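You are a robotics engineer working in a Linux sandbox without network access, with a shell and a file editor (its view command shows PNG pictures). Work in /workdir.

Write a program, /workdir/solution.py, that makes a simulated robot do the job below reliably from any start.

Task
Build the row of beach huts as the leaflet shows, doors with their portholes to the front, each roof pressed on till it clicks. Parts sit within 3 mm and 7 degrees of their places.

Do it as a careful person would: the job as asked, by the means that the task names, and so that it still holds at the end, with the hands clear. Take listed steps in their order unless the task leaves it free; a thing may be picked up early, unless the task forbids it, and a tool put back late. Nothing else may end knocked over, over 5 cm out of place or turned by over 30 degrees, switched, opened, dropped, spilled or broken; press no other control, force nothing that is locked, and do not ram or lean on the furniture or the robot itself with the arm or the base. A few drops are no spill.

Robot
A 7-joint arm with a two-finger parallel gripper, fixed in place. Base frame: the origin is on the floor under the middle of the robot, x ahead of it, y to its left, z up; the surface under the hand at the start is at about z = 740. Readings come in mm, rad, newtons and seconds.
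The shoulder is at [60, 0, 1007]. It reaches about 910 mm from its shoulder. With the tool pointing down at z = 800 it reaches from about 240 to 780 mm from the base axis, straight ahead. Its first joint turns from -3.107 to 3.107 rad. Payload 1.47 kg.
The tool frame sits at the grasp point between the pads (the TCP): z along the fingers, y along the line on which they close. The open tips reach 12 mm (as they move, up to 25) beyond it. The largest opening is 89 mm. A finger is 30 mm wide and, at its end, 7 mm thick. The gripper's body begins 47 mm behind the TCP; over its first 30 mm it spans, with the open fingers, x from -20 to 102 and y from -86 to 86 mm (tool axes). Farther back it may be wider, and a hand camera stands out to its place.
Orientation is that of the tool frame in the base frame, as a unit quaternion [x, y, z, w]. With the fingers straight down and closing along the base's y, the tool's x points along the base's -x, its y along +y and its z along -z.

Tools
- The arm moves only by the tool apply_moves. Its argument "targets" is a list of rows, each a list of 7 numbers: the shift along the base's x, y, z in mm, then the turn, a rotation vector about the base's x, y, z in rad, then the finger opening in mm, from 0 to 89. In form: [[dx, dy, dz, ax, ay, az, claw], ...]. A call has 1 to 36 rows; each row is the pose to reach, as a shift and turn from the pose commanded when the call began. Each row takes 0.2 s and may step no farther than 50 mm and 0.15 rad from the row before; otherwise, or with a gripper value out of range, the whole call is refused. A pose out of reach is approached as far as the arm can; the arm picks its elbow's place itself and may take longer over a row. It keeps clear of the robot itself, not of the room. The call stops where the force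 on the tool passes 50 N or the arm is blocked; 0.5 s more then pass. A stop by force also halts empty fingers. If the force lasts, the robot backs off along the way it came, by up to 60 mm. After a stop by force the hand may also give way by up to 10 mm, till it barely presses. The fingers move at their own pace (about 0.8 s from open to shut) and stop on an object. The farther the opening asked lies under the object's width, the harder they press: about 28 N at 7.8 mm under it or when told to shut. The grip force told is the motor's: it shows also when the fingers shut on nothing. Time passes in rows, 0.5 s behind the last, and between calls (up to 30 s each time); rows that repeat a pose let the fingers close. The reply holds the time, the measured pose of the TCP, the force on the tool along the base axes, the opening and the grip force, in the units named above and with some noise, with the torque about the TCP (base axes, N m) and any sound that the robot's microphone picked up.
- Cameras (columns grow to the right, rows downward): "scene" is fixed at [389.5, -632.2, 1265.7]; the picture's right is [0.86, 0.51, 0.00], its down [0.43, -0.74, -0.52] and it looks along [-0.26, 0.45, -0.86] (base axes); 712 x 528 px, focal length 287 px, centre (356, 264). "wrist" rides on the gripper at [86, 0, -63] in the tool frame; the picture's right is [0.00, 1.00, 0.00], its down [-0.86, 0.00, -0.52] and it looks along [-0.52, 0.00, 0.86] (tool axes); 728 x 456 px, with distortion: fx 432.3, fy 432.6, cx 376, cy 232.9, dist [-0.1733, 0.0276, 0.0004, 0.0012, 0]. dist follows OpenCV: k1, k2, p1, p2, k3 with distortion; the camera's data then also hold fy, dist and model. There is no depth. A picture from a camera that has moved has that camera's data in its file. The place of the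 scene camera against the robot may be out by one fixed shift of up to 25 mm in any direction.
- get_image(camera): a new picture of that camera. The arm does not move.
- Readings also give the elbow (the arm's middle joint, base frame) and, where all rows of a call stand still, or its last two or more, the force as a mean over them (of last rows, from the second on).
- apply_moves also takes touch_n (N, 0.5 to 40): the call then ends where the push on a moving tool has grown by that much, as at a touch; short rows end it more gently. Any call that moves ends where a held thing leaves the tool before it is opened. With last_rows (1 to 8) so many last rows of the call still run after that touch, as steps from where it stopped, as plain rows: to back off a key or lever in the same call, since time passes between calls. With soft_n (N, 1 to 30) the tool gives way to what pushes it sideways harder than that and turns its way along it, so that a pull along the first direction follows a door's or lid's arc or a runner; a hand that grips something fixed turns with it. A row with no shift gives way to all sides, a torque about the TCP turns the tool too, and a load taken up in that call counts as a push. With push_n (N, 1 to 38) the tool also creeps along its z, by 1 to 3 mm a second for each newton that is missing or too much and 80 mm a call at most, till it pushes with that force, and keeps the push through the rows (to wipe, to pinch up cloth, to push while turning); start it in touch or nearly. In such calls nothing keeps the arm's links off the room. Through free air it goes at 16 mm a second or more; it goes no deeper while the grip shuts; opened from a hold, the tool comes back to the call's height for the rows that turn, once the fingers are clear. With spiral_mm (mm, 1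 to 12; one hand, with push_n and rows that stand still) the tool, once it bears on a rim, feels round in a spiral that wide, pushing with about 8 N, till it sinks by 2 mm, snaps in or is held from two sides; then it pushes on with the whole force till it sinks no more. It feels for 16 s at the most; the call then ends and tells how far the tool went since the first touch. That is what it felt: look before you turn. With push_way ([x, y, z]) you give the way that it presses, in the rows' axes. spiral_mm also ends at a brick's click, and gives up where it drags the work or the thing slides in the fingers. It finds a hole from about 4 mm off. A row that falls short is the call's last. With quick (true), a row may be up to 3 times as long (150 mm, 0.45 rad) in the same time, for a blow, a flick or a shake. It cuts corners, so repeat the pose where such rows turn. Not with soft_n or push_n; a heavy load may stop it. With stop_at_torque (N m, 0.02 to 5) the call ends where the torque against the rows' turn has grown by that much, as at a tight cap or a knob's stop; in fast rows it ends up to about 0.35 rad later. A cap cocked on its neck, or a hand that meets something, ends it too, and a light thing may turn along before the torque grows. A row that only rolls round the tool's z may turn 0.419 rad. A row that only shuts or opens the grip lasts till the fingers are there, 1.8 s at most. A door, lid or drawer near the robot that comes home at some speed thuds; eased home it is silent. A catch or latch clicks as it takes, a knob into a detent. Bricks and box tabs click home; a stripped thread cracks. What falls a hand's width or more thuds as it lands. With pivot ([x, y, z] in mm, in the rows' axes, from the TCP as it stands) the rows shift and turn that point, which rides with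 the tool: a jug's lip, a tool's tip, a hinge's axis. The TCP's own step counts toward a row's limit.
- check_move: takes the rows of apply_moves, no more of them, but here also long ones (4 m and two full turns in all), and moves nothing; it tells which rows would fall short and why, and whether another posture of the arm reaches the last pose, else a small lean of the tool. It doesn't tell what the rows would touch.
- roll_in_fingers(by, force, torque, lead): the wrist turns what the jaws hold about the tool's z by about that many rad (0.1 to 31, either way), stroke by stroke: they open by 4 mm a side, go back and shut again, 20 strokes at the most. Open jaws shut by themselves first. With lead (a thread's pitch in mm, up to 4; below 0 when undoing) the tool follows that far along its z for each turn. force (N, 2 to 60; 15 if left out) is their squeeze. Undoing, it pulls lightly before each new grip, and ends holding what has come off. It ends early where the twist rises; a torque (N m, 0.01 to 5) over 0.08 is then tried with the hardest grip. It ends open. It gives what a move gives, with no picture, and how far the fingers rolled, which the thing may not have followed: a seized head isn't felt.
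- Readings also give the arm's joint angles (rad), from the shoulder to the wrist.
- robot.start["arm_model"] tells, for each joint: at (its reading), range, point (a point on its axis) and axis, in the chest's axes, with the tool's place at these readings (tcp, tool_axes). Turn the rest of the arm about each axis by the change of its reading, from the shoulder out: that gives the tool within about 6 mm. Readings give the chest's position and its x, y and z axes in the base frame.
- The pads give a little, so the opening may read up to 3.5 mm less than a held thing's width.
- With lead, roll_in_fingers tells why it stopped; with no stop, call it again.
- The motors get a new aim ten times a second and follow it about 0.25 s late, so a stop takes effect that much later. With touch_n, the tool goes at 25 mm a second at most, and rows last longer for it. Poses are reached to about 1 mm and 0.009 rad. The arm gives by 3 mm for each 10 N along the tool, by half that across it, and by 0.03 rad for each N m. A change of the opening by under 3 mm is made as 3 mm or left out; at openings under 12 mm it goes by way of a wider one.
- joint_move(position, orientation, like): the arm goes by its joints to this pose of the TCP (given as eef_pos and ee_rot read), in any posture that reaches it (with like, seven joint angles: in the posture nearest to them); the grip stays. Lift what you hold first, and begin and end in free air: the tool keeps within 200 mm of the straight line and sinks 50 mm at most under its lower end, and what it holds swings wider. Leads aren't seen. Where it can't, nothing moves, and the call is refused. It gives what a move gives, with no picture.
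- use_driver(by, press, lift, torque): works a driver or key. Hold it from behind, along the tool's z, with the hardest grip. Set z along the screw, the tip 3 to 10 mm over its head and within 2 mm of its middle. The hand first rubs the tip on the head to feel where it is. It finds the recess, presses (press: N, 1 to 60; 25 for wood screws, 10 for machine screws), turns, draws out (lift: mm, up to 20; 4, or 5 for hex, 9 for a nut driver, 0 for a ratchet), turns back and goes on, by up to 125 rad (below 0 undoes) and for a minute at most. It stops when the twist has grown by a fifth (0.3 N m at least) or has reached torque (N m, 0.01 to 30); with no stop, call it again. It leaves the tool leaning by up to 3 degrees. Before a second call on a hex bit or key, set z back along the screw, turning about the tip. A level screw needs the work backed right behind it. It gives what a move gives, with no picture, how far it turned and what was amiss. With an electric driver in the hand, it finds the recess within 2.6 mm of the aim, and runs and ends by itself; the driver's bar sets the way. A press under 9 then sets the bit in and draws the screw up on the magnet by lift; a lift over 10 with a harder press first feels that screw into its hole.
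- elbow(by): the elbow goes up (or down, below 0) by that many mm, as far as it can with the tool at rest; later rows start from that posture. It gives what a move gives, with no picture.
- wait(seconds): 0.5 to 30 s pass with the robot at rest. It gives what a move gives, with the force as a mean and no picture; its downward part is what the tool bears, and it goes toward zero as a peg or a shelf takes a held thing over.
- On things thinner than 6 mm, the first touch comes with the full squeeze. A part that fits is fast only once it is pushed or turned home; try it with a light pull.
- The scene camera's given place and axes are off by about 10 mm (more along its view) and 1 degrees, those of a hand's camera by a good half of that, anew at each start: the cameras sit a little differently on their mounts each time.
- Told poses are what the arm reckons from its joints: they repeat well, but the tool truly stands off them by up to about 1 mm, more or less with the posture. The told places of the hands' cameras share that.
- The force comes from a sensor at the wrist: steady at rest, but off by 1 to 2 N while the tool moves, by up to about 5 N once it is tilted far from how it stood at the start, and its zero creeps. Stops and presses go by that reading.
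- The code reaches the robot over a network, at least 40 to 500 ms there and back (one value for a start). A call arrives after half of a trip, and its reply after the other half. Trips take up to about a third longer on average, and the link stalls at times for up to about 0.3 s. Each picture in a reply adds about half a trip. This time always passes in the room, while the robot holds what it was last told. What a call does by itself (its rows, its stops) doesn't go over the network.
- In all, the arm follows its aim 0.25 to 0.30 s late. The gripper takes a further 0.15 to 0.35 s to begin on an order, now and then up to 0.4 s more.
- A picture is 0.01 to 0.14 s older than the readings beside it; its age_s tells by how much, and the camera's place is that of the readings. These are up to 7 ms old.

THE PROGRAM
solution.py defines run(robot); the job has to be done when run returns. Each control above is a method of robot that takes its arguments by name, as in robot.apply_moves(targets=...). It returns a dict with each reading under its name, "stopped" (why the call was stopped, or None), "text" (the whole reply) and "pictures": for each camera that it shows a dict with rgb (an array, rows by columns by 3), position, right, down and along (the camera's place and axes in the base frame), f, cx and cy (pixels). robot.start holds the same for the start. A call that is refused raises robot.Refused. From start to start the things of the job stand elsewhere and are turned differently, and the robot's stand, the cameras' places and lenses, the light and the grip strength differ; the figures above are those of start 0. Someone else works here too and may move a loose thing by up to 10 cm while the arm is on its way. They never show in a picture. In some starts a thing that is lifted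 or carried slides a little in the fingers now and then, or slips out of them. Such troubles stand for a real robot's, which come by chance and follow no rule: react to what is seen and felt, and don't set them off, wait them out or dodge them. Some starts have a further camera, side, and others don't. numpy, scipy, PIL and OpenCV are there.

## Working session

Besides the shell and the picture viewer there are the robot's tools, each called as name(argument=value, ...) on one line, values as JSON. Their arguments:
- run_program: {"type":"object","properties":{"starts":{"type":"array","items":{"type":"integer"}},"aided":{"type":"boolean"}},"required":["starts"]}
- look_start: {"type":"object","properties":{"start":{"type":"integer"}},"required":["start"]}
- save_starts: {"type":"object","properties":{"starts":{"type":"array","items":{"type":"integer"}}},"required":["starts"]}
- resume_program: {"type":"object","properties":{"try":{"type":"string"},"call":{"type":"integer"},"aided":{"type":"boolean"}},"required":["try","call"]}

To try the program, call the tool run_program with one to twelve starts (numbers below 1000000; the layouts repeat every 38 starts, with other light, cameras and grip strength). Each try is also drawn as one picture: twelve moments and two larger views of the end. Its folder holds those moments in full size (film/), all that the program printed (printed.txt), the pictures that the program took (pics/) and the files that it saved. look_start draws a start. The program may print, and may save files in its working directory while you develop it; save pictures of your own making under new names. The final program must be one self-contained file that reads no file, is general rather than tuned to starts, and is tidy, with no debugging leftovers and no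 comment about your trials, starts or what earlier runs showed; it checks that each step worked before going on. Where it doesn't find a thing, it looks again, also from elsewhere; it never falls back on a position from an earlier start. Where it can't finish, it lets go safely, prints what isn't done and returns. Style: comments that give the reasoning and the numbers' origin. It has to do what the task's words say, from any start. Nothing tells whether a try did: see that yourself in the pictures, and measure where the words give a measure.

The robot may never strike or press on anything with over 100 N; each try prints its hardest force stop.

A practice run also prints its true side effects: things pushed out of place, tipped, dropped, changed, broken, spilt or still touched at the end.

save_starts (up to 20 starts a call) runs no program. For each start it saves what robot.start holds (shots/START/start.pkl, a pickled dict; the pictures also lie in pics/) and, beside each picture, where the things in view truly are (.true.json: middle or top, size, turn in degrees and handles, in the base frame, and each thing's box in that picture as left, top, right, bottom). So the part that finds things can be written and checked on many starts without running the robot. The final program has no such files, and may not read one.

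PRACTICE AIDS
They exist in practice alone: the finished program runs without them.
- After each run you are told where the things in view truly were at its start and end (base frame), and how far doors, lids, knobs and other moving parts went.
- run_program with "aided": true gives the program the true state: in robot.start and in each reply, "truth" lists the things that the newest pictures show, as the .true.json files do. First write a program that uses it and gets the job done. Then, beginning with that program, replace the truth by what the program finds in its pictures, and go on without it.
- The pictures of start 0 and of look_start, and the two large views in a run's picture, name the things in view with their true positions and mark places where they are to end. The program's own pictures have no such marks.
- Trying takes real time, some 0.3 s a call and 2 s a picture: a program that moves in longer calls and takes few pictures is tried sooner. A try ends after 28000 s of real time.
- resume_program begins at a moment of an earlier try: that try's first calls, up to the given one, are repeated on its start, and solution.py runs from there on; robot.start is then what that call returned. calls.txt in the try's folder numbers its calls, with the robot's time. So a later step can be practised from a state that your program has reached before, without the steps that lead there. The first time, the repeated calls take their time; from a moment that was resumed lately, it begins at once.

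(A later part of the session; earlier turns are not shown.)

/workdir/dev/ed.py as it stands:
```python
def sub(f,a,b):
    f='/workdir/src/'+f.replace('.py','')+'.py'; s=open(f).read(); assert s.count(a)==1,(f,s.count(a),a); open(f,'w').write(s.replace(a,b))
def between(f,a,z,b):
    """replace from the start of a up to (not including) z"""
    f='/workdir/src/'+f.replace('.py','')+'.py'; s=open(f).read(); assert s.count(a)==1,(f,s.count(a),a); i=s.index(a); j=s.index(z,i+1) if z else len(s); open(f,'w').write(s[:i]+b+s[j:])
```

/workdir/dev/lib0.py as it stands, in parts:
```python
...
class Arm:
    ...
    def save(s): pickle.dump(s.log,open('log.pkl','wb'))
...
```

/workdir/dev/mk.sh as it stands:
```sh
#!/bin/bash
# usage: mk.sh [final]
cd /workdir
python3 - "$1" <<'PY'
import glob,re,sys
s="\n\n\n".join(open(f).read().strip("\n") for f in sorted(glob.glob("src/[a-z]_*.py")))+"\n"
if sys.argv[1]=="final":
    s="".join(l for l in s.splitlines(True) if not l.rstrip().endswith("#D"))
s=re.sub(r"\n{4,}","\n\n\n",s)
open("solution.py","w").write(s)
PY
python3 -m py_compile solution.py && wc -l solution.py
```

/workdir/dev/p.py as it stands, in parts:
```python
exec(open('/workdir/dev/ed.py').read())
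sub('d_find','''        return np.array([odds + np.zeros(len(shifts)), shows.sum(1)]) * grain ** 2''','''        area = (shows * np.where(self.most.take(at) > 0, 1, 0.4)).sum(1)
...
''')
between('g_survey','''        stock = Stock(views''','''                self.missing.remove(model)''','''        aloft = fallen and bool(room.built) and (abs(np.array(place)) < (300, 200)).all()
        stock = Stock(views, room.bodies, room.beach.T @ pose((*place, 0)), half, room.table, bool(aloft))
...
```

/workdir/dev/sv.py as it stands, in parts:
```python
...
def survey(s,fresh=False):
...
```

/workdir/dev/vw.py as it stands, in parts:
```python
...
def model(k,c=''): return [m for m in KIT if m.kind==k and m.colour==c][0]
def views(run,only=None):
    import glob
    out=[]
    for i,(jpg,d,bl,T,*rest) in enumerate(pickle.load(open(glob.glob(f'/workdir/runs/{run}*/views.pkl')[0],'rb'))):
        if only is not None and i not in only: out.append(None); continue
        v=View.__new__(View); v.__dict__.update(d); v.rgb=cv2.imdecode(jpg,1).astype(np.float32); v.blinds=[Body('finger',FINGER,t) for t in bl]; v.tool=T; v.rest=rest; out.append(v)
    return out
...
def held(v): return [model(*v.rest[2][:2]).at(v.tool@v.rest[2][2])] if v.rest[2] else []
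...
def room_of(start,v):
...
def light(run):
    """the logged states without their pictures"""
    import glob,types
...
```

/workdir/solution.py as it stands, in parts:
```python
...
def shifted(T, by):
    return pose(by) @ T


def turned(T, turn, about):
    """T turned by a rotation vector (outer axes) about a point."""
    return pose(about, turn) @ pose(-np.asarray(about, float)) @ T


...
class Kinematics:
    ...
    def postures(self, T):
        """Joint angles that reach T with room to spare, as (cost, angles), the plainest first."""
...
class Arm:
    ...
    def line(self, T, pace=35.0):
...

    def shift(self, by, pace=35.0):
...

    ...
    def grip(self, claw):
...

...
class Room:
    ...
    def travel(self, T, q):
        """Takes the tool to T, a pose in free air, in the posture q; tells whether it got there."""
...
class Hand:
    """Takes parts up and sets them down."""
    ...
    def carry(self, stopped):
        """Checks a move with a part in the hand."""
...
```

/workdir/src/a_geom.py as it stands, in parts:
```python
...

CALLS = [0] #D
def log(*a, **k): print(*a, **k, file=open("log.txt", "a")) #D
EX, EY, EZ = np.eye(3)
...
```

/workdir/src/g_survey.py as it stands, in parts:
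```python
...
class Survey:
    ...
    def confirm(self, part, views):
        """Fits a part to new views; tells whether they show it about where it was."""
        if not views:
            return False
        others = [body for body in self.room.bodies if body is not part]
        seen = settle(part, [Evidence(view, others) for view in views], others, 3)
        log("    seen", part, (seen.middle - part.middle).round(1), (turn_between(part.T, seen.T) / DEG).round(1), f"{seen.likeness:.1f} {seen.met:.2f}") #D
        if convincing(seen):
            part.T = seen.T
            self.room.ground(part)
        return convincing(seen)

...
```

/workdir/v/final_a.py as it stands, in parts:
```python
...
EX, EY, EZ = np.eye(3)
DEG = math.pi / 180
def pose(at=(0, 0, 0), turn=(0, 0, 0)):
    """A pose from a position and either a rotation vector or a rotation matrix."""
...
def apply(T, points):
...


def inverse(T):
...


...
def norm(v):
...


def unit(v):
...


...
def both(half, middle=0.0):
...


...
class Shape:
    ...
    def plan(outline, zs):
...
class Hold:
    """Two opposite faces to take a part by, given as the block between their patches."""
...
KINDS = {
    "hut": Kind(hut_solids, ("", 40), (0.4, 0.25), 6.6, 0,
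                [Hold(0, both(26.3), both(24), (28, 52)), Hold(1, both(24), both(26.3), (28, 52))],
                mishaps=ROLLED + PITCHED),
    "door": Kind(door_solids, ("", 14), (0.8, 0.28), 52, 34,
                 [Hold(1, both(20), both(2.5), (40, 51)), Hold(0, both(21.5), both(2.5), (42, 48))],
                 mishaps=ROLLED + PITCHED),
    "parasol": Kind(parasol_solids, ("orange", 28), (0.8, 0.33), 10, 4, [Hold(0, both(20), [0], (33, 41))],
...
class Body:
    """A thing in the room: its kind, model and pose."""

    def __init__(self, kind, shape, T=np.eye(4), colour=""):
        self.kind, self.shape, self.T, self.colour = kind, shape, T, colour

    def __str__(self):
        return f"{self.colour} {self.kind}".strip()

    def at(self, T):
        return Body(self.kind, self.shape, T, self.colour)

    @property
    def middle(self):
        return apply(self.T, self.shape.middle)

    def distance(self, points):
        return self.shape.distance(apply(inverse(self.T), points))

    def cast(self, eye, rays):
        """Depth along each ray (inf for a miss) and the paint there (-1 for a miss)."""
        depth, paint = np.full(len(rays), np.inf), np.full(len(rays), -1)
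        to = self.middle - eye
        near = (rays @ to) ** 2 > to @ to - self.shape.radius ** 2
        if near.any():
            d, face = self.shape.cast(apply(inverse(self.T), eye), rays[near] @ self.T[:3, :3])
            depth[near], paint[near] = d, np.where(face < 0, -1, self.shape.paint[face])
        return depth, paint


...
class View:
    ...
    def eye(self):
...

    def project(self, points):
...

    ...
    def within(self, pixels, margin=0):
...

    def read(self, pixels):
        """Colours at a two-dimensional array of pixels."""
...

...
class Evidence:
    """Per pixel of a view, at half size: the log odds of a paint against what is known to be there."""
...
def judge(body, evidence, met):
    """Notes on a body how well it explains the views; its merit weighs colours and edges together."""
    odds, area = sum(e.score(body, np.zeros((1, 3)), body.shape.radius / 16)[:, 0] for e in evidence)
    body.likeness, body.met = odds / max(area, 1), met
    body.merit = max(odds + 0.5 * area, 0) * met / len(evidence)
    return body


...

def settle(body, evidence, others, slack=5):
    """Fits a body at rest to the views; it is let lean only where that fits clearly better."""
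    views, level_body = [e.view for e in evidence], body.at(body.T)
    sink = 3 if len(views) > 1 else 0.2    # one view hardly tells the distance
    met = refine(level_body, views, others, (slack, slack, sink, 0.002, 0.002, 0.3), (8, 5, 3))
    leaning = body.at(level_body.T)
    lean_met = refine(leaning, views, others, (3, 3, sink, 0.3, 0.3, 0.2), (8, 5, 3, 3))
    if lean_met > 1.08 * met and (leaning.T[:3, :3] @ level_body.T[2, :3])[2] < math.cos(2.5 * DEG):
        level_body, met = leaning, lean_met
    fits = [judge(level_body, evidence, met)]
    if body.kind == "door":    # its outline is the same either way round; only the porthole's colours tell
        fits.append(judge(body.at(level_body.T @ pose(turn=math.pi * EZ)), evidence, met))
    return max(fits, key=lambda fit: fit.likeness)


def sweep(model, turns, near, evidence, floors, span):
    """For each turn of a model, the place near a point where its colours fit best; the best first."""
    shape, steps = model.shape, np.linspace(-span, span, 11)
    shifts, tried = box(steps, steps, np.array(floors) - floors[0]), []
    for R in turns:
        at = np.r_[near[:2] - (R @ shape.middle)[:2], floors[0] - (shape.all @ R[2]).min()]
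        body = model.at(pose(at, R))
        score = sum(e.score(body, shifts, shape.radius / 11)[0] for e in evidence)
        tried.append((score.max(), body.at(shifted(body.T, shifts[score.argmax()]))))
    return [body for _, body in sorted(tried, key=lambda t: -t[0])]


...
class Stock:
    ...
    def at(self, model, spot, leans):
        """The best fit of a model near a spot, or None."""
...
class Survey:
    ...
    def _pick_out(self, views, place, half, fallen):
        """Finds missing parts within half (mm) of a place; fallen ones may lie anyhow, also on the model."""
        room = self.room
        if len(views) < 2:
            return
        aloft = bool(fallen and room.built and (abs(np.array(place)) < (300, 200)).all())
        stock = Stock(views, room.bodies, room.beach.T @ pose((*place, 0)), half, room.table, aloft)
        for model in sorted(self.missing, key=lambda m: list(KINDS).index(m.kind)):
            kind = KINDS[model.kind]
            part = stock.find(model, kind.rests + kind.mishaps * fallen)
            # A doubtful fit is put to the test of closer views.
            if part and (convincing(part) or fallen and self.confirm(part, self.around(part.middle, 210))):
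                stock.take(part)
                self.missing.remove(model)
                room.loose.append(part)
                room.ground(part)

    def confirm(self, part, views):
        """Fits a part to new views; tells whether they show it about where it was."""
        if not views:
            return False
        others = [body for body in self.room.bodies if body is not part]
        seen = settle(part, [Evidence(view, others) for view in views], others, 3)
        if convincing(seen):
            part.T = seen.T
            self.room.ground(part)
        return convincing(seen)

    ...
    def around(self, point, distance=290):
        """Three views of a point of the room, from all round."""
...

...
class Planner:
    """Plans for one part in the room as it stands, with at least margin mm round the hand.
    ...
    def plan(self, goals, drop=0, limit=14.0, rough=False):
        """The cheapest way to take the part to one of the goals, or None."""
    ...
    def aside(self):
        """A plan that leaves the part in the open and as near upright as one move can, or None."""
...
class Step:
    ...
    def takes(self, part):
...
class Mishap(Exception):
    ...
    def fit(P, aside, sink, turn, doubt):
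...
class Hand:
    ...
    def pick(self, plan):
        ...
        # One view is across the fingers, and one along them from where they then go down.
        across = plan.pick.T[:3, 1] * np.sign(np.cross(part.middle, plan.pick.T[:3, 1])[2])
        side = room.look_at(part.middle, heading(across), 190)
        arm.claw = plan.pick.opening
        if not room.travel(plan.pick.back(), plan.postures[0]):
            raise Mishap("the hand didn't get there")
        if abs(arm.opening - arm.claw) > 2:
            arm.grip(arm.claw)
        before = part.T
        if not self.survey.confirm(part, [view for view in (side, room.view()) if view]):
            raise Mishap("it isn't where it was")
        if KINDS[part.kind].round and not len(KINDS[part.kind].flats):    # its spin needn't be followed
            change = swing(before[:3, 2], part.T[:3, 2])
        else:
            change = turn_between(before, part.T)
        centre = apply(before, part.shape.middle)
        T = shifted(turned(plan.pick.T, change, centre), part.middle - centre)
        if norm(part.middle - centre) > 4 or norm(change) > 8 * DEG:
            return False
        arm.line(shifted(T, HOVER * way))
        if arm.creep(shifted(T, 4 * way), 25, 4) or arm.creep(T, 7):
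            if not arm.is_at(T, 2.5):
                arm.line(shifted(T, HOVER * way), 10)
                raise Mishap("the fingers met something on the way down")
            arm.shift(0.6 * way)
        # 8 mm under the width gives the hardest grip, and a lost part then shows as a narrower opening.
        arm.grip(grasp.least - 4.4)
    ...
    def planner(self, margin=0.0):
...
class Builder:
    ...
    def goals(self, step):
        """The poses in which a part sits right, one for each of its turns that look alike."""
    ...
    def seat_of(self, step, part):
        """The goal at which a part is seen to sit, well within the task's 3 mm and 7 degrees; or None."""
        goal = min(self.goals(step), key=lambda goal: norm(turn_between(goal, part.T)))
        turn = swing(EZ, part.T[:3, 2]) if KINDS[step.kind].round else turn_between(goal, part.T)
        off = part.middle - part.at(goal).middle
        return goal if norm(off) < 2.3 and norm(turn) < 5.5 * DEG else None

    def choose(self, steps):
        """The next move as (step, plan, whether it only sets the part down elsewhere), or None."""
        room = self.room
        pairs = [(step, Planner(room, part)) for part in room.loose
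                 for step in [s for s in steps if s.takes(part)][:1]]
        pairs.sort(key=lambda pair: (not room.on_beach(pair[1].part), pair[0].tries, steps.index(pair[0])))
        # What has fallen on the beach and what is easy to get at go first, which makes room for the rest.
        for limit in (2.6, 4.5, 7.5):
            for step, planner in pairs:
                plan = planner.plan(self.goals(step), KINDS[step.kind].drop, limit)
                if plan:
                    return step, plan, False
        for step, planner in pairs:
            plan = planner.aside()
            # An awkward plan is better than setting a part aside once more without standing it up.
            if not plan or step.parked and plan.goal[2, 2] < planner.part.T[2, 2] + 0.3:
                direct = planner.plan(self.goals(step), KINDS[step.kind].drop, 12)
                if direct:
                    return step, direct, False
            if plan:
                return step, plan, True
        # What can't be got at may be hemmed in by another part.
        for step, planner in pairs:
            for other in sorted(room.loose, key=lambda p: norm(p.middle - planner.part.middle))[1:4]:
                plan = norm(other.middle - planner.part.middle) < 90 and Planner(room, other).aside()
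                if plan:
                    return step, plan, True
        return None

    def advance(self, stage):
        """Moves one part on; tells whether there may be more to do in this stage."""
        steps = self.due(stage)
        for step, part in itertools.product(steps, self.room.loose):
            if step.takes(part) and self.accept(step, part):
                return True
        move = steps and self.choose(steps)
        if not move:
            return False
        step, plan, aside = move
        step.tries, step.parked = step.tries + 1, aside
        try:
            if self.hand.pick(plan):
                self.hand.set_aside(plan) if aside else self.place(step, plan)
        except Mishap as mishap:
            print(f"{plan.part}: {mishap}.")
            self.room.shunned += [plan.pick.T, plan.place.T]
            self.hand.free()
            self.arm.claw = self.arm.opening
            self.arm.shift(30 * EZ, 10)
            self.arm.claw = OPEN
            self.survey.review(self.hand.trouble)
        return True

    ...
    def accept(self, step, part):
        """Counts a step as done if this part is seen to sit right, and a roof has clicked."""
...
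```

```bash
cd /workdir && export OMP_NUM_THREADS=1 OPENBLAS_NUM_THREADS=1 && f=$(grep -l "^class Body" src/*.py) && python3 - $f <<'PY'
import sys
exec(open('/workdir/dev/ed.py').read())
f=sys.argv[1].split('/')[-1]
sub(f,'''    """A thing in the room: its kind, model and pose."""

    def __init__(self, kind, shape, T=np.eye(4), colour=""):
        self.kind, self.shape, self.T, self.colour = kind, shape, T, colour
''','''    """A thing in the room: its kind, model and pose; sure is False while it might be another way up."""

    def __init__(self, kind, shape, T=np.eye(4), colour="", sure=True):
        self.kind, self.shape, self.T, self.colour, self.sure = kind, shape, T, colour, sure
''')
sub(f,"return Body(self.kind, self.shape, T, self.colour)","return Body(self.kind, self.shape, T, self.colour, self.sure)")
sub('d_find',"    body.likeness, body.met = odds / max(area, 1), met\n","    body.odds, body.likeness, body.met = odds, odds / max(area, 1), met\n")
sub('d_find','''def settle(body,''','''def orient(door, evidence, met):
    """A door, judged, in the likeliest of the four poses that have the same outline.

    Only the porthole tells them apart: a view of its 180 mm2 adds some hundreds to the odds. While
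    it is hidden, a door that was known stays as it was, and another is taken to have its top
    towards the robot, the side from which it is easiest to stand up.
    """
    flips = [np.eye(4), pose(turn=math.pi * EZ), pose(51 * EZ, math.pi * EX), pose(51 * EZ, math.pi * EY)]
    fits = [judge(door.at(door.T @ flip), evidence, met) for flip in flips]
    log("    porthole", [round(f.odds - fits[0].odds) for f in fits[1:]], door.sure) if fits[0].met > 0.25 and VERBOSE else None #D
    fits[0].odds += 200 * door.sure
    second, best = sorted(fits, key=lambda fit: fit.odds - 15 * fit.T[:2, 2] @ unit(fit.T[:2, 3]))[-2:]
    best.sure = best.odds - second.odds > 150
    return best


def settle(body,''')
between('d_find','''    fits = [judge(level_body, evidence, met)]''','''

def sweep(''','''    return (orient if body.kind == "door" else judge)(level_body, evidence, met)
''')
sub('a_geom','CALLS = [0] #D\n','CALLS, VERBOSE = [0], False #D\n')
sub('g_survey','''            kind = KINDS[model.kind]
            part = stock''','''            kind, model.sure = KINDS[model.kind], model.kind != "door"
            part = stock''')
sub('g_survey','''            part.T = seen.T
''','''            part.T, part.sure = seen.T, seen.sure
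''')
sub('g_survey','''f"{seen.likeness:.1f} {seen.met:.2f}") #D
        if convincing''','''f"{seen.likeness:.1f} {seen.met:.2f}", "UNSURE" * (not seen.sure)) #D
        if convincing''')
sub('j_job','''        return goal if norm(off) < 2.3 and norm(turn) < 5.5 * DEG else None
''','''        return goal if part.sure and norm(off) < 2.3 and norm(turn) < 5.5 * DEG else None

    def seating(self, step, planner, limit):
        """A plan that takes a part straight to its seat; a door can't be got out again, so never on a guess."""
        return planner.part.sure and planner.plan(self.goals(step), KINDS[step.kind].drop, limit)
''')
sub('j_job',"plan = planner.plan(self.goals(step), KINDS[step.kind].drop, limit)\n                if plan:","plan = self.seating(step, planner, limit)\n                if plan:")
sub('j_job',"direct = planner.plan(self.goals(step), KINDS[step.kind].drop, 12)","direct = self.seating(step, planner, 12)")
sub('j_job','''            if step.takes(part) and self.accept(step, part):
''','''            if step.takes(part) and not part.sure:
                self.survey.confirm(part, self.survey.around(part.middle, 210))
            if step.takes(part) and self.accept(step, part):
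''')
sub('i_build','''        if norm(part.middle - centre) > 4 or norm(change) > 8 * DEG:
''','''        if norm(part.middle - centre) > 4 or norm(change) > 8 * DEG or sure and not part.sure:
''')
sub('i_build','''        before = part.T
''','''        before, sure = part.T, part.sure
''')
PY
sh dev/mk.sh
cat > /tmp/t.py <<'PY'
exec(open('/workdir/dev/vw.py').read())
VERBOSE=True
def log(*a,**k): print(*a,**k)
def trial(run,start,groups,colours):
    V=views(run,sum(groups,[]))
    for g in groups:
        vs=[V[i] for i in g]; room=room_of(start,vs[-1])
        for d in [b for b in room.bodies if b.kind=='door' and b.colour in colours]:
            if not any(v.within(v.project(d.middle),10) for v in vs): continue
            others=[b for b in room.bodies if b is not d]; d.sure=False
            print(run,g,d,apply(inverse(room.beach.T),d.middle).round(),end=' ')
            s=settle(d,[Evidence(v,others) for v in vs],others,3)
            if s.met<=0.25: print('poor')
trial('022_start122',122,[[76,77],[86,87],[97,98],[100],[101,102],[103,104],[107],[108,109]],['red'])
L=light('030_start913'); 
PY
python3 /tmp/t.py; grep -n "door" runs/030_start913/log.txt | grep view | cut -c1-100
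```

```text
2447 solution.py
022_start122 [76, 77] red door [315. -27.  16.]     porthole [-328, -328, -547] False
022_start122 [86, 87] red door [315. -11.   1.]     porthole [-286, -480, 0] False
022_start122 [97, 98] red door [345.  -4.  -1.]     porthole [-998, -889, 0] False
022_start122 [100] red door [-229. -124.   14.]     porthole [-328, -257, 0] False
022_start122 [101, 102] red door [-230. -124.   14.]     porthole [314, 314, 549] False
022_start122 [103, 104] red door [-230. -124.   14.]     porthole [-285, 173, 0] False
022_start122 [107] red door [37. 20. 26.]     porthole [0, 0, 0] False
54:yellow door on the red hut: cost 0.6 tilts 0/0 w5.0 rise 16 call 152 view 43
71:blue door on the yellow hut: cost 0.6 tilts 0/0 w5.0 rise 16 call 186 view 51
87:red door on the green hut: cost 0.6 tilts 0/0 w5.0 rise 16 call 216 view 56
106:green door on the blue hut: cost 1.2 tilts 10/10 w5.0 rise 20 call 255 view 64
```

```bash
cd /workdir && python3 - <<'PY'
import glob
ids=sorted(int(f.split('/')[-1].split('_')[0]) for f in glob.glob('/workdir/runs/031_start5001/pics/*_wrist.png'))
calls=[int(l.split()[0]) for l in open('/workdir/runs/031_start5001/calls.txt') if 'get_image' in l]
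print(len(ids),len(calls),ids[:3],calls[:3]); off=len(ids)-len(calls)
print([(i,c) for i,c in zip(ids[off:],calls) if 300<i<385])
PY
cat dev/sab.py | head -40
```

```text
193 192 [0, 2, 9] [2, 6, 8]
[(302, 261), (306, 265), (317, 276), (321, 279), (323, 281), (326, 283), (331, 288), (342, 299), (345, 301), (347, 303), (350, 306), (352, 308), (363, 318), (371, 326), (377, 332), (379, 334), (381, 336), (383, 338)]


# practice only: lets a part of each listed kind go once while it hovers over its seat
def _sabotage(plan):
    import random
    old, done = Builder.sight, set()
    def sight(self, step, p):
        key = step.kind
        if key in plan and key not in done and self.steps.index(step) % 4 >= plan[key]:
            done.add(key); claw = self.arm.claw
            self.arm.shift(np.r_[random.uniform(-9, 9), random.uniform(-9, 9), 0])
            log("SABOTAGE", step); self.arm.grip(self.arm.opening + 5); self.arm.grip(claw)
            self.hand.carry(None)
        return old(self, step, p)
    Builder.sight = sight
_sabotage(PLAN)
```

resume_program(try="031_start5001", call=299)

```text
start 5001: the program crashed; ended at 775 s after 1 calls; force stops 0; side effects: none; picture: runs/032_start5001/film.png
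truly, at the start (base frame, mm): model beach middle [514.0, -368.0, 756.0], turned -128.0 degrees; red beach hut middle [665.0, -182.0, 774.0], turned -132.0 degrees; yellow hut door middle [364.0, -548.0, 775.0], turned -135.0 degrees; finial middle [407.0, -239.0, 760.0], turned -136.0 degrees; yellow beach hut middle [745.0, 2.0, 774.0], turned 139.0 degrees; blue hut door middle [406.0, -591.0, 775.0], turned -135.0 degrees; finial middle [297.0, -523.0, 770.0], turned -135.0 degrees; green beach hut middle [600.0, -124.0, 774.0], turned -132.0 degrees; red hut door middle [315.0, -598.0, 775.0], turned -135.0 degrees; finial middle [280.0, -628.0, 768.0], turned -62.0 degrees; blue beach hut middle [659.0, -58.0, 774.0], turned -132.0 degrees; green hut door middle [357.0, -640.0, 775.0], turned -135.0 degrees; finial middle [232.0, -561.0, 768.0], turned 83.0 degrees; rowing boat middle [59.0, -560.0, 753.0], turned -154.0 degrees; gull post middle [204.0, -459.0, 768.0], turned -102.0 degrees; parasol middle [131.0, -677.0, 770.0], turned 114.0 degrees
truly, at the end (base frame, mm): model beach middle [514.0, -368.0, 756.0], turned -128.0 degrees; red beach hut middle [614.0, -306.0, 786.0], turned -128.0 degrees; yellow hut door middle [598.0, -294.0, 785.0], turned -128.0 degrees; finial middle [407.0, -239.0, 760.0], turned -136.0 degrees; yellow beach hut middle [568.0, -364.0, 786.0], turned -129.0 degrees; blue hut door middle [552.0, -352.0, 785.0], turned -129.0 degrees; finial middle [297.0, -523.0, 770.0], turned -135.0 degrees; green beach hut middle [522.0, -422.0, 786.0], turned -129.0 degrees; red hut door middle [475.0, -381.0, 762.0], turned -129.0 degrees; finial middle [280.0, -628.0, 768.0], turned -62.0 degrees; blue beach hut middle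 [476.0, -480.0, 786.0], turned -128.0 degrees; green hut door middle [460.0, -468.0, 785.0], turned -128.0 degrees; finial middle [232.0, -562.0, 768.0], turned 83.0 degrees; rowing boat middle [59.0, -560.0, 753.0], turned -154.0 degrees; gull post middle [204.0, -459.0, 768.0], turned -102.0 degrees; parasol middle [131.0, -677.0, 770.0], turned 114.0 degrees
Traceback (most recent call last):
  File "solution.py", line 2440, in run
    builder.build()
    ~~~~~~~~~~~~~^^
  File "solution.py", line 2221, in build
    leaflet = stages(*self.survey.bearings())
                      ~~~~~~~~~~~~~~~~~~~~^^
  File "solution.py", line 1455, in bearings
    for room.beach in self._guesses():
                      ~~~~~~~~~~~~~^^
  File "solution.py", line 1472, in _guesses
    pictures = [self.arm.robot.start["pictures"][name] for name in ("scene", "wrist")]
                ~~~~~~~~~~~~~~~~~~~~~~~~~~~~~~~~^^^^^^
KeyError: 'scene'
```

```bash
cd /workdir && python3 - <<'PY'
exec(open('/workdir/dev/ed.py').read())
sub('g_survey','''        pictures = [self.arm.robot.start["pictures"][name] for name in ("scene", "wrist")]
''','''        pictures = [p for name, p in self.arm.robot.start["pictures"].items() if name in ("scene", "wrist")]
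''')
PY
sh dev/mk.sh
```

```text
2447 solution.py
```

resume_program(try="031_start5001", call=299)

```text
start 5001: the program ran to its end; ended at 1100 s after 134 calls; force stops 0; side effects: none; picture: runs/033_start5001/film.png
truly, at the start (base frame, mm): model beach middle [514.0, -368.0, 756.0], turned -128.0 degrees; red beach hut middle [665.0, -182.0, 774.0], turned -132.0 degrees; yellow hut door middle [364.0, -548.0, 775.0], turned -135.0 degrees; finial middle [407.0, -239.0, 760.0], turned -136.0 degrees; yellow beach hut middle [745.0, 2.0, 774.0], turned 139.0 degrees; blue hut door middle [406.0, -591.0, 775.0], turned -135.0 degrees; finial middle [297.0, -523.0, 770.0], turned -135.0 degrees; green beach hut middle [600.0, -124.0, 774.0], turned -132.0 degrees; red hut door middle [315.0, -598.0, 775.0], turned -135.0 degrees; finial middle [280.0, -628.0, 768.0], turned -62.0 degrees; blue beach hut middle [659.0, -58.0, 774.0], turned -132.0 degrees; green hut door middle [357.0, -640.0, 775.0], turned -135.0 degrees; finial middle [232.0, -561.0, 768.0], turned 83.0 degrees; rowing boat middle [59.0, -560.0, 753.0], turned -154.0 degrees; gull post middle [204.0, -459.0, 768.0], turned -102.0 degrees; parasol middle [131.0, -677.0, 770.0], turned 114.0 degrees
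truly, at the end (base frame, mm): model beach middle [514.0, -368.0, 756.0], turned -128.0 degrees; red beach hut middle [614.0, -306.0, 786.0], turned -128.0 degrees; yellow hut door middle [598.0, -294.0, 785.0], turned -128.0 degrees; finial middle [407.0, -239.0, 760.0], turned -136.0 degrees; yellow beach hut middle [568.0, -364.0, 786.0], turned -129.0 degrees; blue hut door middle [552.0, -352.0, 785.0], turned -129.0 degrees; finial middle [297.0, -523.0, 770.0], turned -135.0 degrees; green beach hut middle [522.0, -422.0, 786.0], turned -129.0 degrees; red hut door middle [475.0, -381.0, 762.0], turned -129.0 degrees; finial middle [280.0, -628.0, 768.0], turned -62.0 degrees; blue beach hut middle [476.0, -480.0, 786.0], turned -128.0 degrees; green hut door middle [460.0, -468.0, 785.0], turned -128.0 degrees; finial middle [232.0, -562.0, 768.0], turned 83.0 degrees; rowing boat middle [59.0, -560.0, 753.0], turned -154.0 degrees; gull post middle [204.0, -459.0, 768.0], turned -102.0 degrees; parasol middle [131.0, -677.0, 770.0], turned 114.0 degrees
Stopped: the beach and its leaflet weren't found.
Not done: anything.
```

```bash
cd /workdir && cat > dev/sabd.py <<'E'


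# practice only: lets each door fall once on its way; builds only huts and doors
def _sabotage():
    import random
    global stages
    old, done, all_stages = Hand.bring, set(), stages
    stages = lambda *a: all_stages(*a)[:2]
    def bring(self, T, q):
        room, arm = self.room, self.arm
        if room.held.kind == "door" and room.held.colour not in done:
            done.add(room.held.colour); claw = arm.claw; B = room.beach.T
            spot = apply(B, (random.choice((-70, 20, 80)), -45, 0))
            P = arm.T @ room.held.T
            T2 = shifted(arm.T, spot + 22 * EZ - P[:3, 3])
            room.travel(shifted(T2, 40 * EZ), arm.kinematics.postures(T2)[0][1])
            arm.line(turned(T2, random.choice((-1, -1, 1)) * 0.3 * P[:3, 0], T2[:3, 3]))
            log("SABOTAGE", room.held); arm.grip(40); arm.shift(60 * EZ); arm.grip(claw)
            self.carry(None)
        return old(self, T, q)
    Hand.bring = bring
_sabotage()
E
sh dev/mk.sh && cat dev/sabd.py >> solution.py
```

```text
2447 solution.py
```

run_program(starts=[2,3,14])

```text
start 2: the program ran to its end; ended at 2524 s after 920 calls; force stops 0; side effects: none; picture: runs/034_start2/film.png
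truly, at the start (base frame, mm): model beach middle [361.0, -296.0, 756.0], turned -129.0 degrees; red beach hut middle [509.0, -100.0, 774.0], turned -140.0 degrees; yellow hut door middle [223.0, -477.0, 775.0], turned -135.0 degrees; finial middle [28.0, -638.0, 760.0], turned 47.0 degrees; yellow beach hut middle [587.0, 80.0, 774.0], turned -140.0 degrees; blue hut door middle [265.0, -520.0, 775.0], turned -135.0 degrees; finial middle [182.0, -477.0, 768.0], turned 81.0 degrees; green beach hut middle [453.0, -33.0, 774.0], turned -140.0 degrees; red hut door middle [173.0, -527.0, 775.0], turned -135.0 degrees; finial middle [128.0, -528.0, 768.0], turned -20.0 degrees; blue beach hut middle [520.0, 23.0, 774.0], turned -140.0 degrees; green hut door middle [216.0, -569.0, 775.0], turned -135.0 degrees; finial middle [134.0, -426.0, 768.0], turned -153.0 degrees; rowing boat middle [55.0, -581.0, 759.0], turned -157.0 degrees; gull post middle [205.0, -656.0, 768.0], turned 60.0 degrees; parasol middle [-21.0, -460.0, 770.0], turned 178.0 degrees
truly, at the end (base frame, mm): model beach middle [361.0, -296.0, 756.0], turned -129.0 degrees; red beach hut middle [462.0, -236.0, 786.0], turned -129.0 degrees; yellow hut door middle [447.0, -223.0, 785.0], turned -129.0 degrees; finial middle [28.0, -638.0, 760.0], turned 47.0 degrees; yellow beach hut middle [415.0, -293.0, 786.0], turned -129.0 degrees; blue hut door middle [539.0, 29.0, 774.0], turned 57.0 degrees; finial middle [182.0, -477.0, 768.0], turned 81.0 degrees; green beach hut middle [368.0, -351.0, 786.0], turned -129.0 degrees; red hut door middle [352.0, -338.0, 785.0], turned -129.0 degrees; finial middle [128.0, -528.0, 768.0], turned -20.0 degrees; blue beach hut middle [322.0, -407.0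, 786.0], turned -130.0 degrees; green hut door middle [307.0, -395.0, 785.0], turned -130.0 degrees; finial middle [134.0, -426.0, 768.0], turned -153.0 degrees; rowing boat middle [55.0, -581.0, 759.0], turned -157.0 degrees; gull post middle [205.0, -656.0, 768.0], turned 60.0 degrees; parasol middle [-21.0, -460.0, 770.0], turned 178.0 degrees
yellow door: it slipped out of the fingers.
blue door: it slipped out of the fingers.
red door: it slipped out of the fingers.
green door: the hand didn't get there.
green door: it slipped out of the fingers.
blue door: it didn't stay as it was set down.
yellow door: the fingers didn't close on it.
Not done: blue door on the yellow hut.

start 3: the program ran to its end; ended at 1924 s after 815 calls; force stops 0; side effects: none; picture: runs/034_start3/film.png
truly, at the start (base frame, mm): model beach middle [465.0, -318.0, 756.0], turned -128.0 degrees; red beach hut middle [612.0, -122.0, 774.0], turned -133.0 degrees; yellow hut door middle [293.0, -477.0, 775.0], turned -135.0 degrees; finial middle [6.0, -502.0, 760.0], turned 175.0 degrees; yellow beach hut middle [681.0, 71.0, 774.0], turned -139.0 degrees; blue hut door middle [336.0, -520.0, 775.0], turned -135.0 degrees; finial middle [226.0, -512.0, 768.0], turned 60.0 degrees; green beach hut middle [548.0, -44.0, 774.0], turned -139.0 degrees; red hut door middle [244.0, -527.0, 775.0], turned -135.0 degrees; finial middle [205.0, -454.0, 770.0], turned 159.0 degrees; blue beach hut middle [615.0, 14.0, 774.0], turned -139.0 degrees; green hut door middle [286.0, -569.0, 775.0], turned -135.0 degrees; finial middle [147.0, -491.0, 768.0], turned 102.0 degrees; rowing boat middle [340.0, -610.0, 751.0], turned 23.0 degrees; gull post middle [115.0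, -394.0, 768.0], turned -169.0 degrees; parasol middle [228.0, -612.0, 778.0], turned 53.0 degrees
truly, at the end (base frame, mm): model beach middle [465.0, -318.0, 756.0], turned -128.0 degrees; finial middle [6.0, -502.0, 760.0], turned 175.0 degrees; yellow beach hut middle [519.0, -313.0, 786.0], turned -127.0 degrees; blue hut door middle [504.0, -301.0, 785.0], turned -127.0 degrees; finial middle [226.0, -512.0, 768.0], turned 60.0 degrees; green beach hut middle [475.0, -372.0, 786.0], turned -127.0 degrees; red hut door middle [459.0, -360.0, 785.0], turned -127.0 degrees; finial middle [205.0, -454.0, 770.0], turned 159.0 degrees; blue beach hut middle [429.0, -430.0, 786.0], turned -128.0 degrees; green hut door middle [413.0, -418.0, 785.0], turned -127.0 degrees; finial middle [147.0, -491.0, 768.0], turned 102.0 degrees; rowing boat middle [340.0, -610.0, 751.0], turned 23.0 degrees; gull post middle [115.0, -394.0, 768.0], turned -169.0 degrees; parasol middle [228.0, -612.0, 778.0], turned 53.0 degrees; lifebuoy middle [270.0, -689.0, 745.0], turned 178.0 degrees; hut roof middle [795.0, -61.0, 762.0], turned -139.0 degrees
yellow door: it slipped out of the fingers.
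blue door: it slipped out of the fingers.
red door: it slipped out of the fingers.
green door: it slipped out of the fingers.
red door: the fingers didn't close on it.
yellow door: the fingers didn't close on it.
The row of beach huts is built.

start 14: the program ran to its end; ended at 2717 s after 1013 calls; force stops 0; side effects: none; picture: runs/034_start14/film.png
truly, at the start (base frame, mm): model beach middle [519.0, -1.0, 756.0], turned -77.0 degrees; red beach hut middle [484.0, 227.0, 774.0], turned -89.0 degrees; yellow hut door middle [545.0, -230.0, 775.0], turned -90.0 degrees; finial middle [333.0, -151.0, 760.0], turned 134.0 degrees; yellow beach hut middle [395.0, 401.0, 774.0], turned -89.0 degrees; blue hut door middle [605.0, -230.0, 775.0], turned -90.0 degrees; finial middle [449.0, -363.0, 768.0], turned -75.0 degrees; green beach hut middle [397.0, 225.0, 774.0], turned -89.0 degrees; red hut door middle [545.0, -300.0, 775.0], turned -90.0 degrees; finial middle [480.0, -305.0, 770.0], turned -90.0 degrees; blue beach hut middle [396.0, 313.0, 774.0], turned -89.0 degrees; green hut door middle [605.0, -300.0, 775.0], turned -90.0 degrees; finial middle [524.0, -343.0, 768.0], turned 71.0 degrees; rowing boat middle [664.0, -342.0, 751.0], turned -55.0 degrees; gull post middle [336.0, -414.0, 768.0], turned -53.0 degrees; parasol middle [548.0, -489.0, 770.0], turned -160.0 degrees
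truly, at the end (base frame, mm): model beach middle [519.0, -1.0, 756.0], turned -77.0 degrees; red beach hut middle [533.0, 116.0, 786.0], turned -77.0 degrees; yellow hut door middle [514.0, 112.0, 785.0], turned -77.0 degrees; finial middle [333.0, -151.0, 760.0], turned 134.0 degrees; yellow beach hut middle [550.0, 44.0, 786.0], turned -77.0 degrees; blue hut door middle [530.0, 39.0, 785.0], turned -77.0 degrees; finial middle [449.0, -363.0, 768.0], turned -75.0 degrees; green beach hut middle [566.0, -28.0, 786.0], turned -77.0 degrees; red hut door middle [546.0, -33.0, 785.0], turned -78.0 degrees; finial middle [480.0, -305.0, 770.0], turned -90.0 degrees; blue beach hut middle [582.0, -100.0, 786.0], turned -77.0 degrees; green hut door middle [563.0, -105.0, 785.0], turned -77.0 degrees; finial middle [524.0, -343.0, 768.0], turned 71.0 degrees; rowing boat middle [664.0, -342.0, 751.0], turned -55.0 degrees; gull post middle [336.0, -414.0, 768.0], turned -53.0 degrees; parasol middle [548.0, -489.0, 770.0], turned -160.0 degrees
yellow door: it slipped out of the fingers.
blue door: it slipped out of the fingers.
red door: it slipped out of the fingers.
green door: it slipped out of the fingers.
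red door: it didn't stay as it was set down.
green door: it isn't where it was.
The row of beach huts is built.
```

```bash
cd /workdir && sh dev/mk.sh final; for s in 2 14; do echo == $s; grep -E "^(blue|red|green|yellow) door|found|MISHAP|UNSURE|no route|\[.*1[78][0-9]\..*\] [0-9]" runs/034_start$s/log.txt | grep -v sits | sed -E 's/ on the [a-z]+ hut//; s/aside [a-z]+ door/ASIDE/; s/ call [0-9]+//; s/ rise [0-9]+//; s/ +/ /g' | grep -E "$([ $s = 2 ] && echo blue || echo 'red|green')" | cut -c1-90 | awk '/UNSURE/{u++; next} {printf "%s%s\n", (u?"("u" unsure) ":""), $0; u=0}'; done
```

```text
2406 solution.py
== 2
blue door: cost 0.6 tilts 0/0 w5.0 view 51
 MISHAP blue door: it slipped out of the fingers view 53
found blue door [ 21. -34. 3.] 90 2.5 0.6
blue door ASIDE: cost 8.9 tilts 10/80 w43.0 view 88
 MISHAP blue door: it didn't stay as it was set down view 92
found blue door [-310. -102. -10.] 90 3.0 0.54
(7 unsure) blue door ASIDE: cost 10.4 tilts 10/80 w43.0 view 161
(2 unsure)  seen blue door [-0.3 -0.7 -0.5] [ -0.4 -179.9 1.2] 2.9 0.51 
blue door ASIDE: cost 3.2 tilts 0/0 w43.0 view 179
blue door ASIDE: cost 2.8 tilts 0/0 w43.0 view 198
blue door ASIDE: cost 2.4 tilts 0/0 w43.0 view 202
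blue door ASIDE: cost 2.4 tilts 1/1 w43.0 view 206
blue door ASIDE: cost 2.3 tilts 1/1 w43.0 view 210
blue door ASIDE: cost 2.4 tilts 1/1 w43.0 view 214
blue door ASIDE: cost 2.3 tilts 1/1 w43.0 view 218
blue door ASIDE: cost 2.2 tilts 1/1 w43.0 view 222
blue door ASIDE: cost 2.3 tilts 1/1 w43.0 view 226
== 14
red door: cost 0.6 tilts 0/0 w5.0 view 56
 MISHAP red door: it slipped out of the fingers view 58
found red door [ 33. -43. 7.] 90 2.6 0.55
green door: cost 0.6 tilts 0/0 w5.0 view 76
 MISHAP green door: it slipped out of the fingers view 78
found green door [ 20. -44. 13.] 90 2.6 0.45
(1 unsure) found red door [ 33. -44. 7.] 90 1.5 0.5
(2 unsure) red door ASIDE: cost 3.7 tilts 0/0 w64 view 103
 MISHAP red door: it didn't stay as it was set down view 107
found red door [ 31. -38. 7.] 90 2.5 0.52
(1 unsure) green door ASIDE: cost 9.6 tilts 10/80 w43.0 view 143
 MISHAP green door: it isn't where it was view 145
(1 unsure) found red door [ 33. -43. 7.] 90 2.7 0.5
found green door [-218. 10. -9.] 90 2.6 0.58
red door ASIDE: cost 10.2 tilts 10/80 w43.0 view 198
red door: cost 1.1 tilts 0/0 w5.0 view 202
green door ASIDE: cost 13.0 tilts 10/80 w43.0 view 214
green door: cost 1.1 tilts 0/0 w5.0 view 221
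```

```bash
cd /workdir && export OMP_NUM_THREADS=1 OPENBLAS_NUM_THREADS=1 && python3 - <<'PY'
exec(open('/workdir/dev/ed.py').read())
sub('b_kit','''                 [Hold(1, both(20), both(2.5), (40, 51)), Hold(0, both(21.5), both(2.5), (42, 48))],
''','''                 [Hold(1, both(20), both(2.5), (40, 51)), Hold(0, both(21.5), both(2.5), (42, 48)),
                  Hold(1, both(20), both(2.5), (0, 11))],
''')
PY
sh dev/mk.sh final; cat > /tmp/t.py <<'PY'
exec(open('/workdir/dev/vw.py').read())
import time
L=light('034_start2')
def tell(p): 
    return p and (round(p.cost,1),[round(math.acos(-x.T[2,2])/DEG) for x in (p.pick,p.place)],p.grasp.width,round(p.rise),p.goal[:3,2].round(1))
for i in (179,198,210):
    room=room_of(2,L[i]); d=[b for b in room.loose if b.kind=='door' and b.colour=='blue'][0]
    hut=[b for b in room.built if b.kind=='hut' and b.colour=='yellow'][0]; goal=hut.T@pose((0,-20.1,0))
    for k in range(4):
        t=time.time(); p=Planner(room,d).plan([goal],34,7.5)
        if p: print(' seat',tell(p),round(time.time()-t)); break
        p=Planner(room,d).aside(); print(i,'aside',tell(p),round(time.time()-t)); d.T=p.goal
PY
python3 /tmp/t.py; python3 - <<'PY'
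from PIL import Image, ImageDraw
import glob
rs=['034_start2','034_start3','034_start14']
o=Image.new('RGB',(1290,270))
for i,r in enumerate(rs):
    fs=sorted(glob.glob(f'/workdir/runs/{r}/pics/*_wrist.png'),key=lambda f:int(f.split('/')[-1].split('_')[0]))
    o.paste(Image.open(fs[-3]).crop((100,60,650,400)).resize((430,270)),(i*430,0))
o.save('/workdir/v/a.png')
PY
```

```text
2407 solution.py
179 aside (np.float64(5.3), [40, 50], 5.0, 0, array([-0.9, -0.5,  0. ])) 4
 seat (np.float64(5.8), [50, 40], 5.0, 17, array([0., 0., 1.])) 5
198 aside (np.float64(5.4), [30, 60], 5.0, 0, array([-0.5, -0.9,  0. ])) 5
 seat (np.float64(5.6), [50, 40], 5.0, 17, array([0., 0., 1.])) 5
210 aside (np.float64(5.2), [50, 40], 5.0, 0, array([-1.,  0.,  0.])) 4
210 aside (np.float64(8.1), [70, 20], 5.0, 0, array([0., 0., 1.])) 13
 seat (np.float64(0.7), [0, 0], 5.0, 16, array([0., 0., 1.])) 1
```

View /workdir/v/a.png

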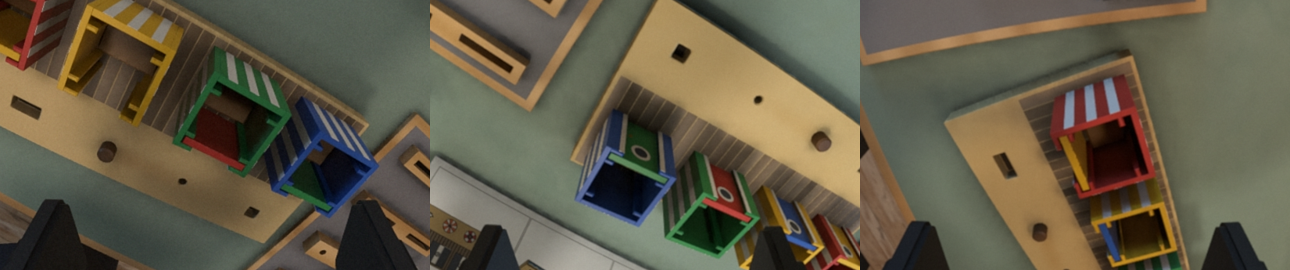

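```bash
cd /workdir; ls runs | tail -8; wc -l solution.py; awk 'length>120' solution.py | head; grep -n "CALLS\|LOG\|VERBOSE\|#D\|pickle" solution.py | head
```

```text
031_start61234
031_start72017
031_start8842
032_start5001
033_start5001
034_start14
034_start2
034_start3
2407 solution.py
```

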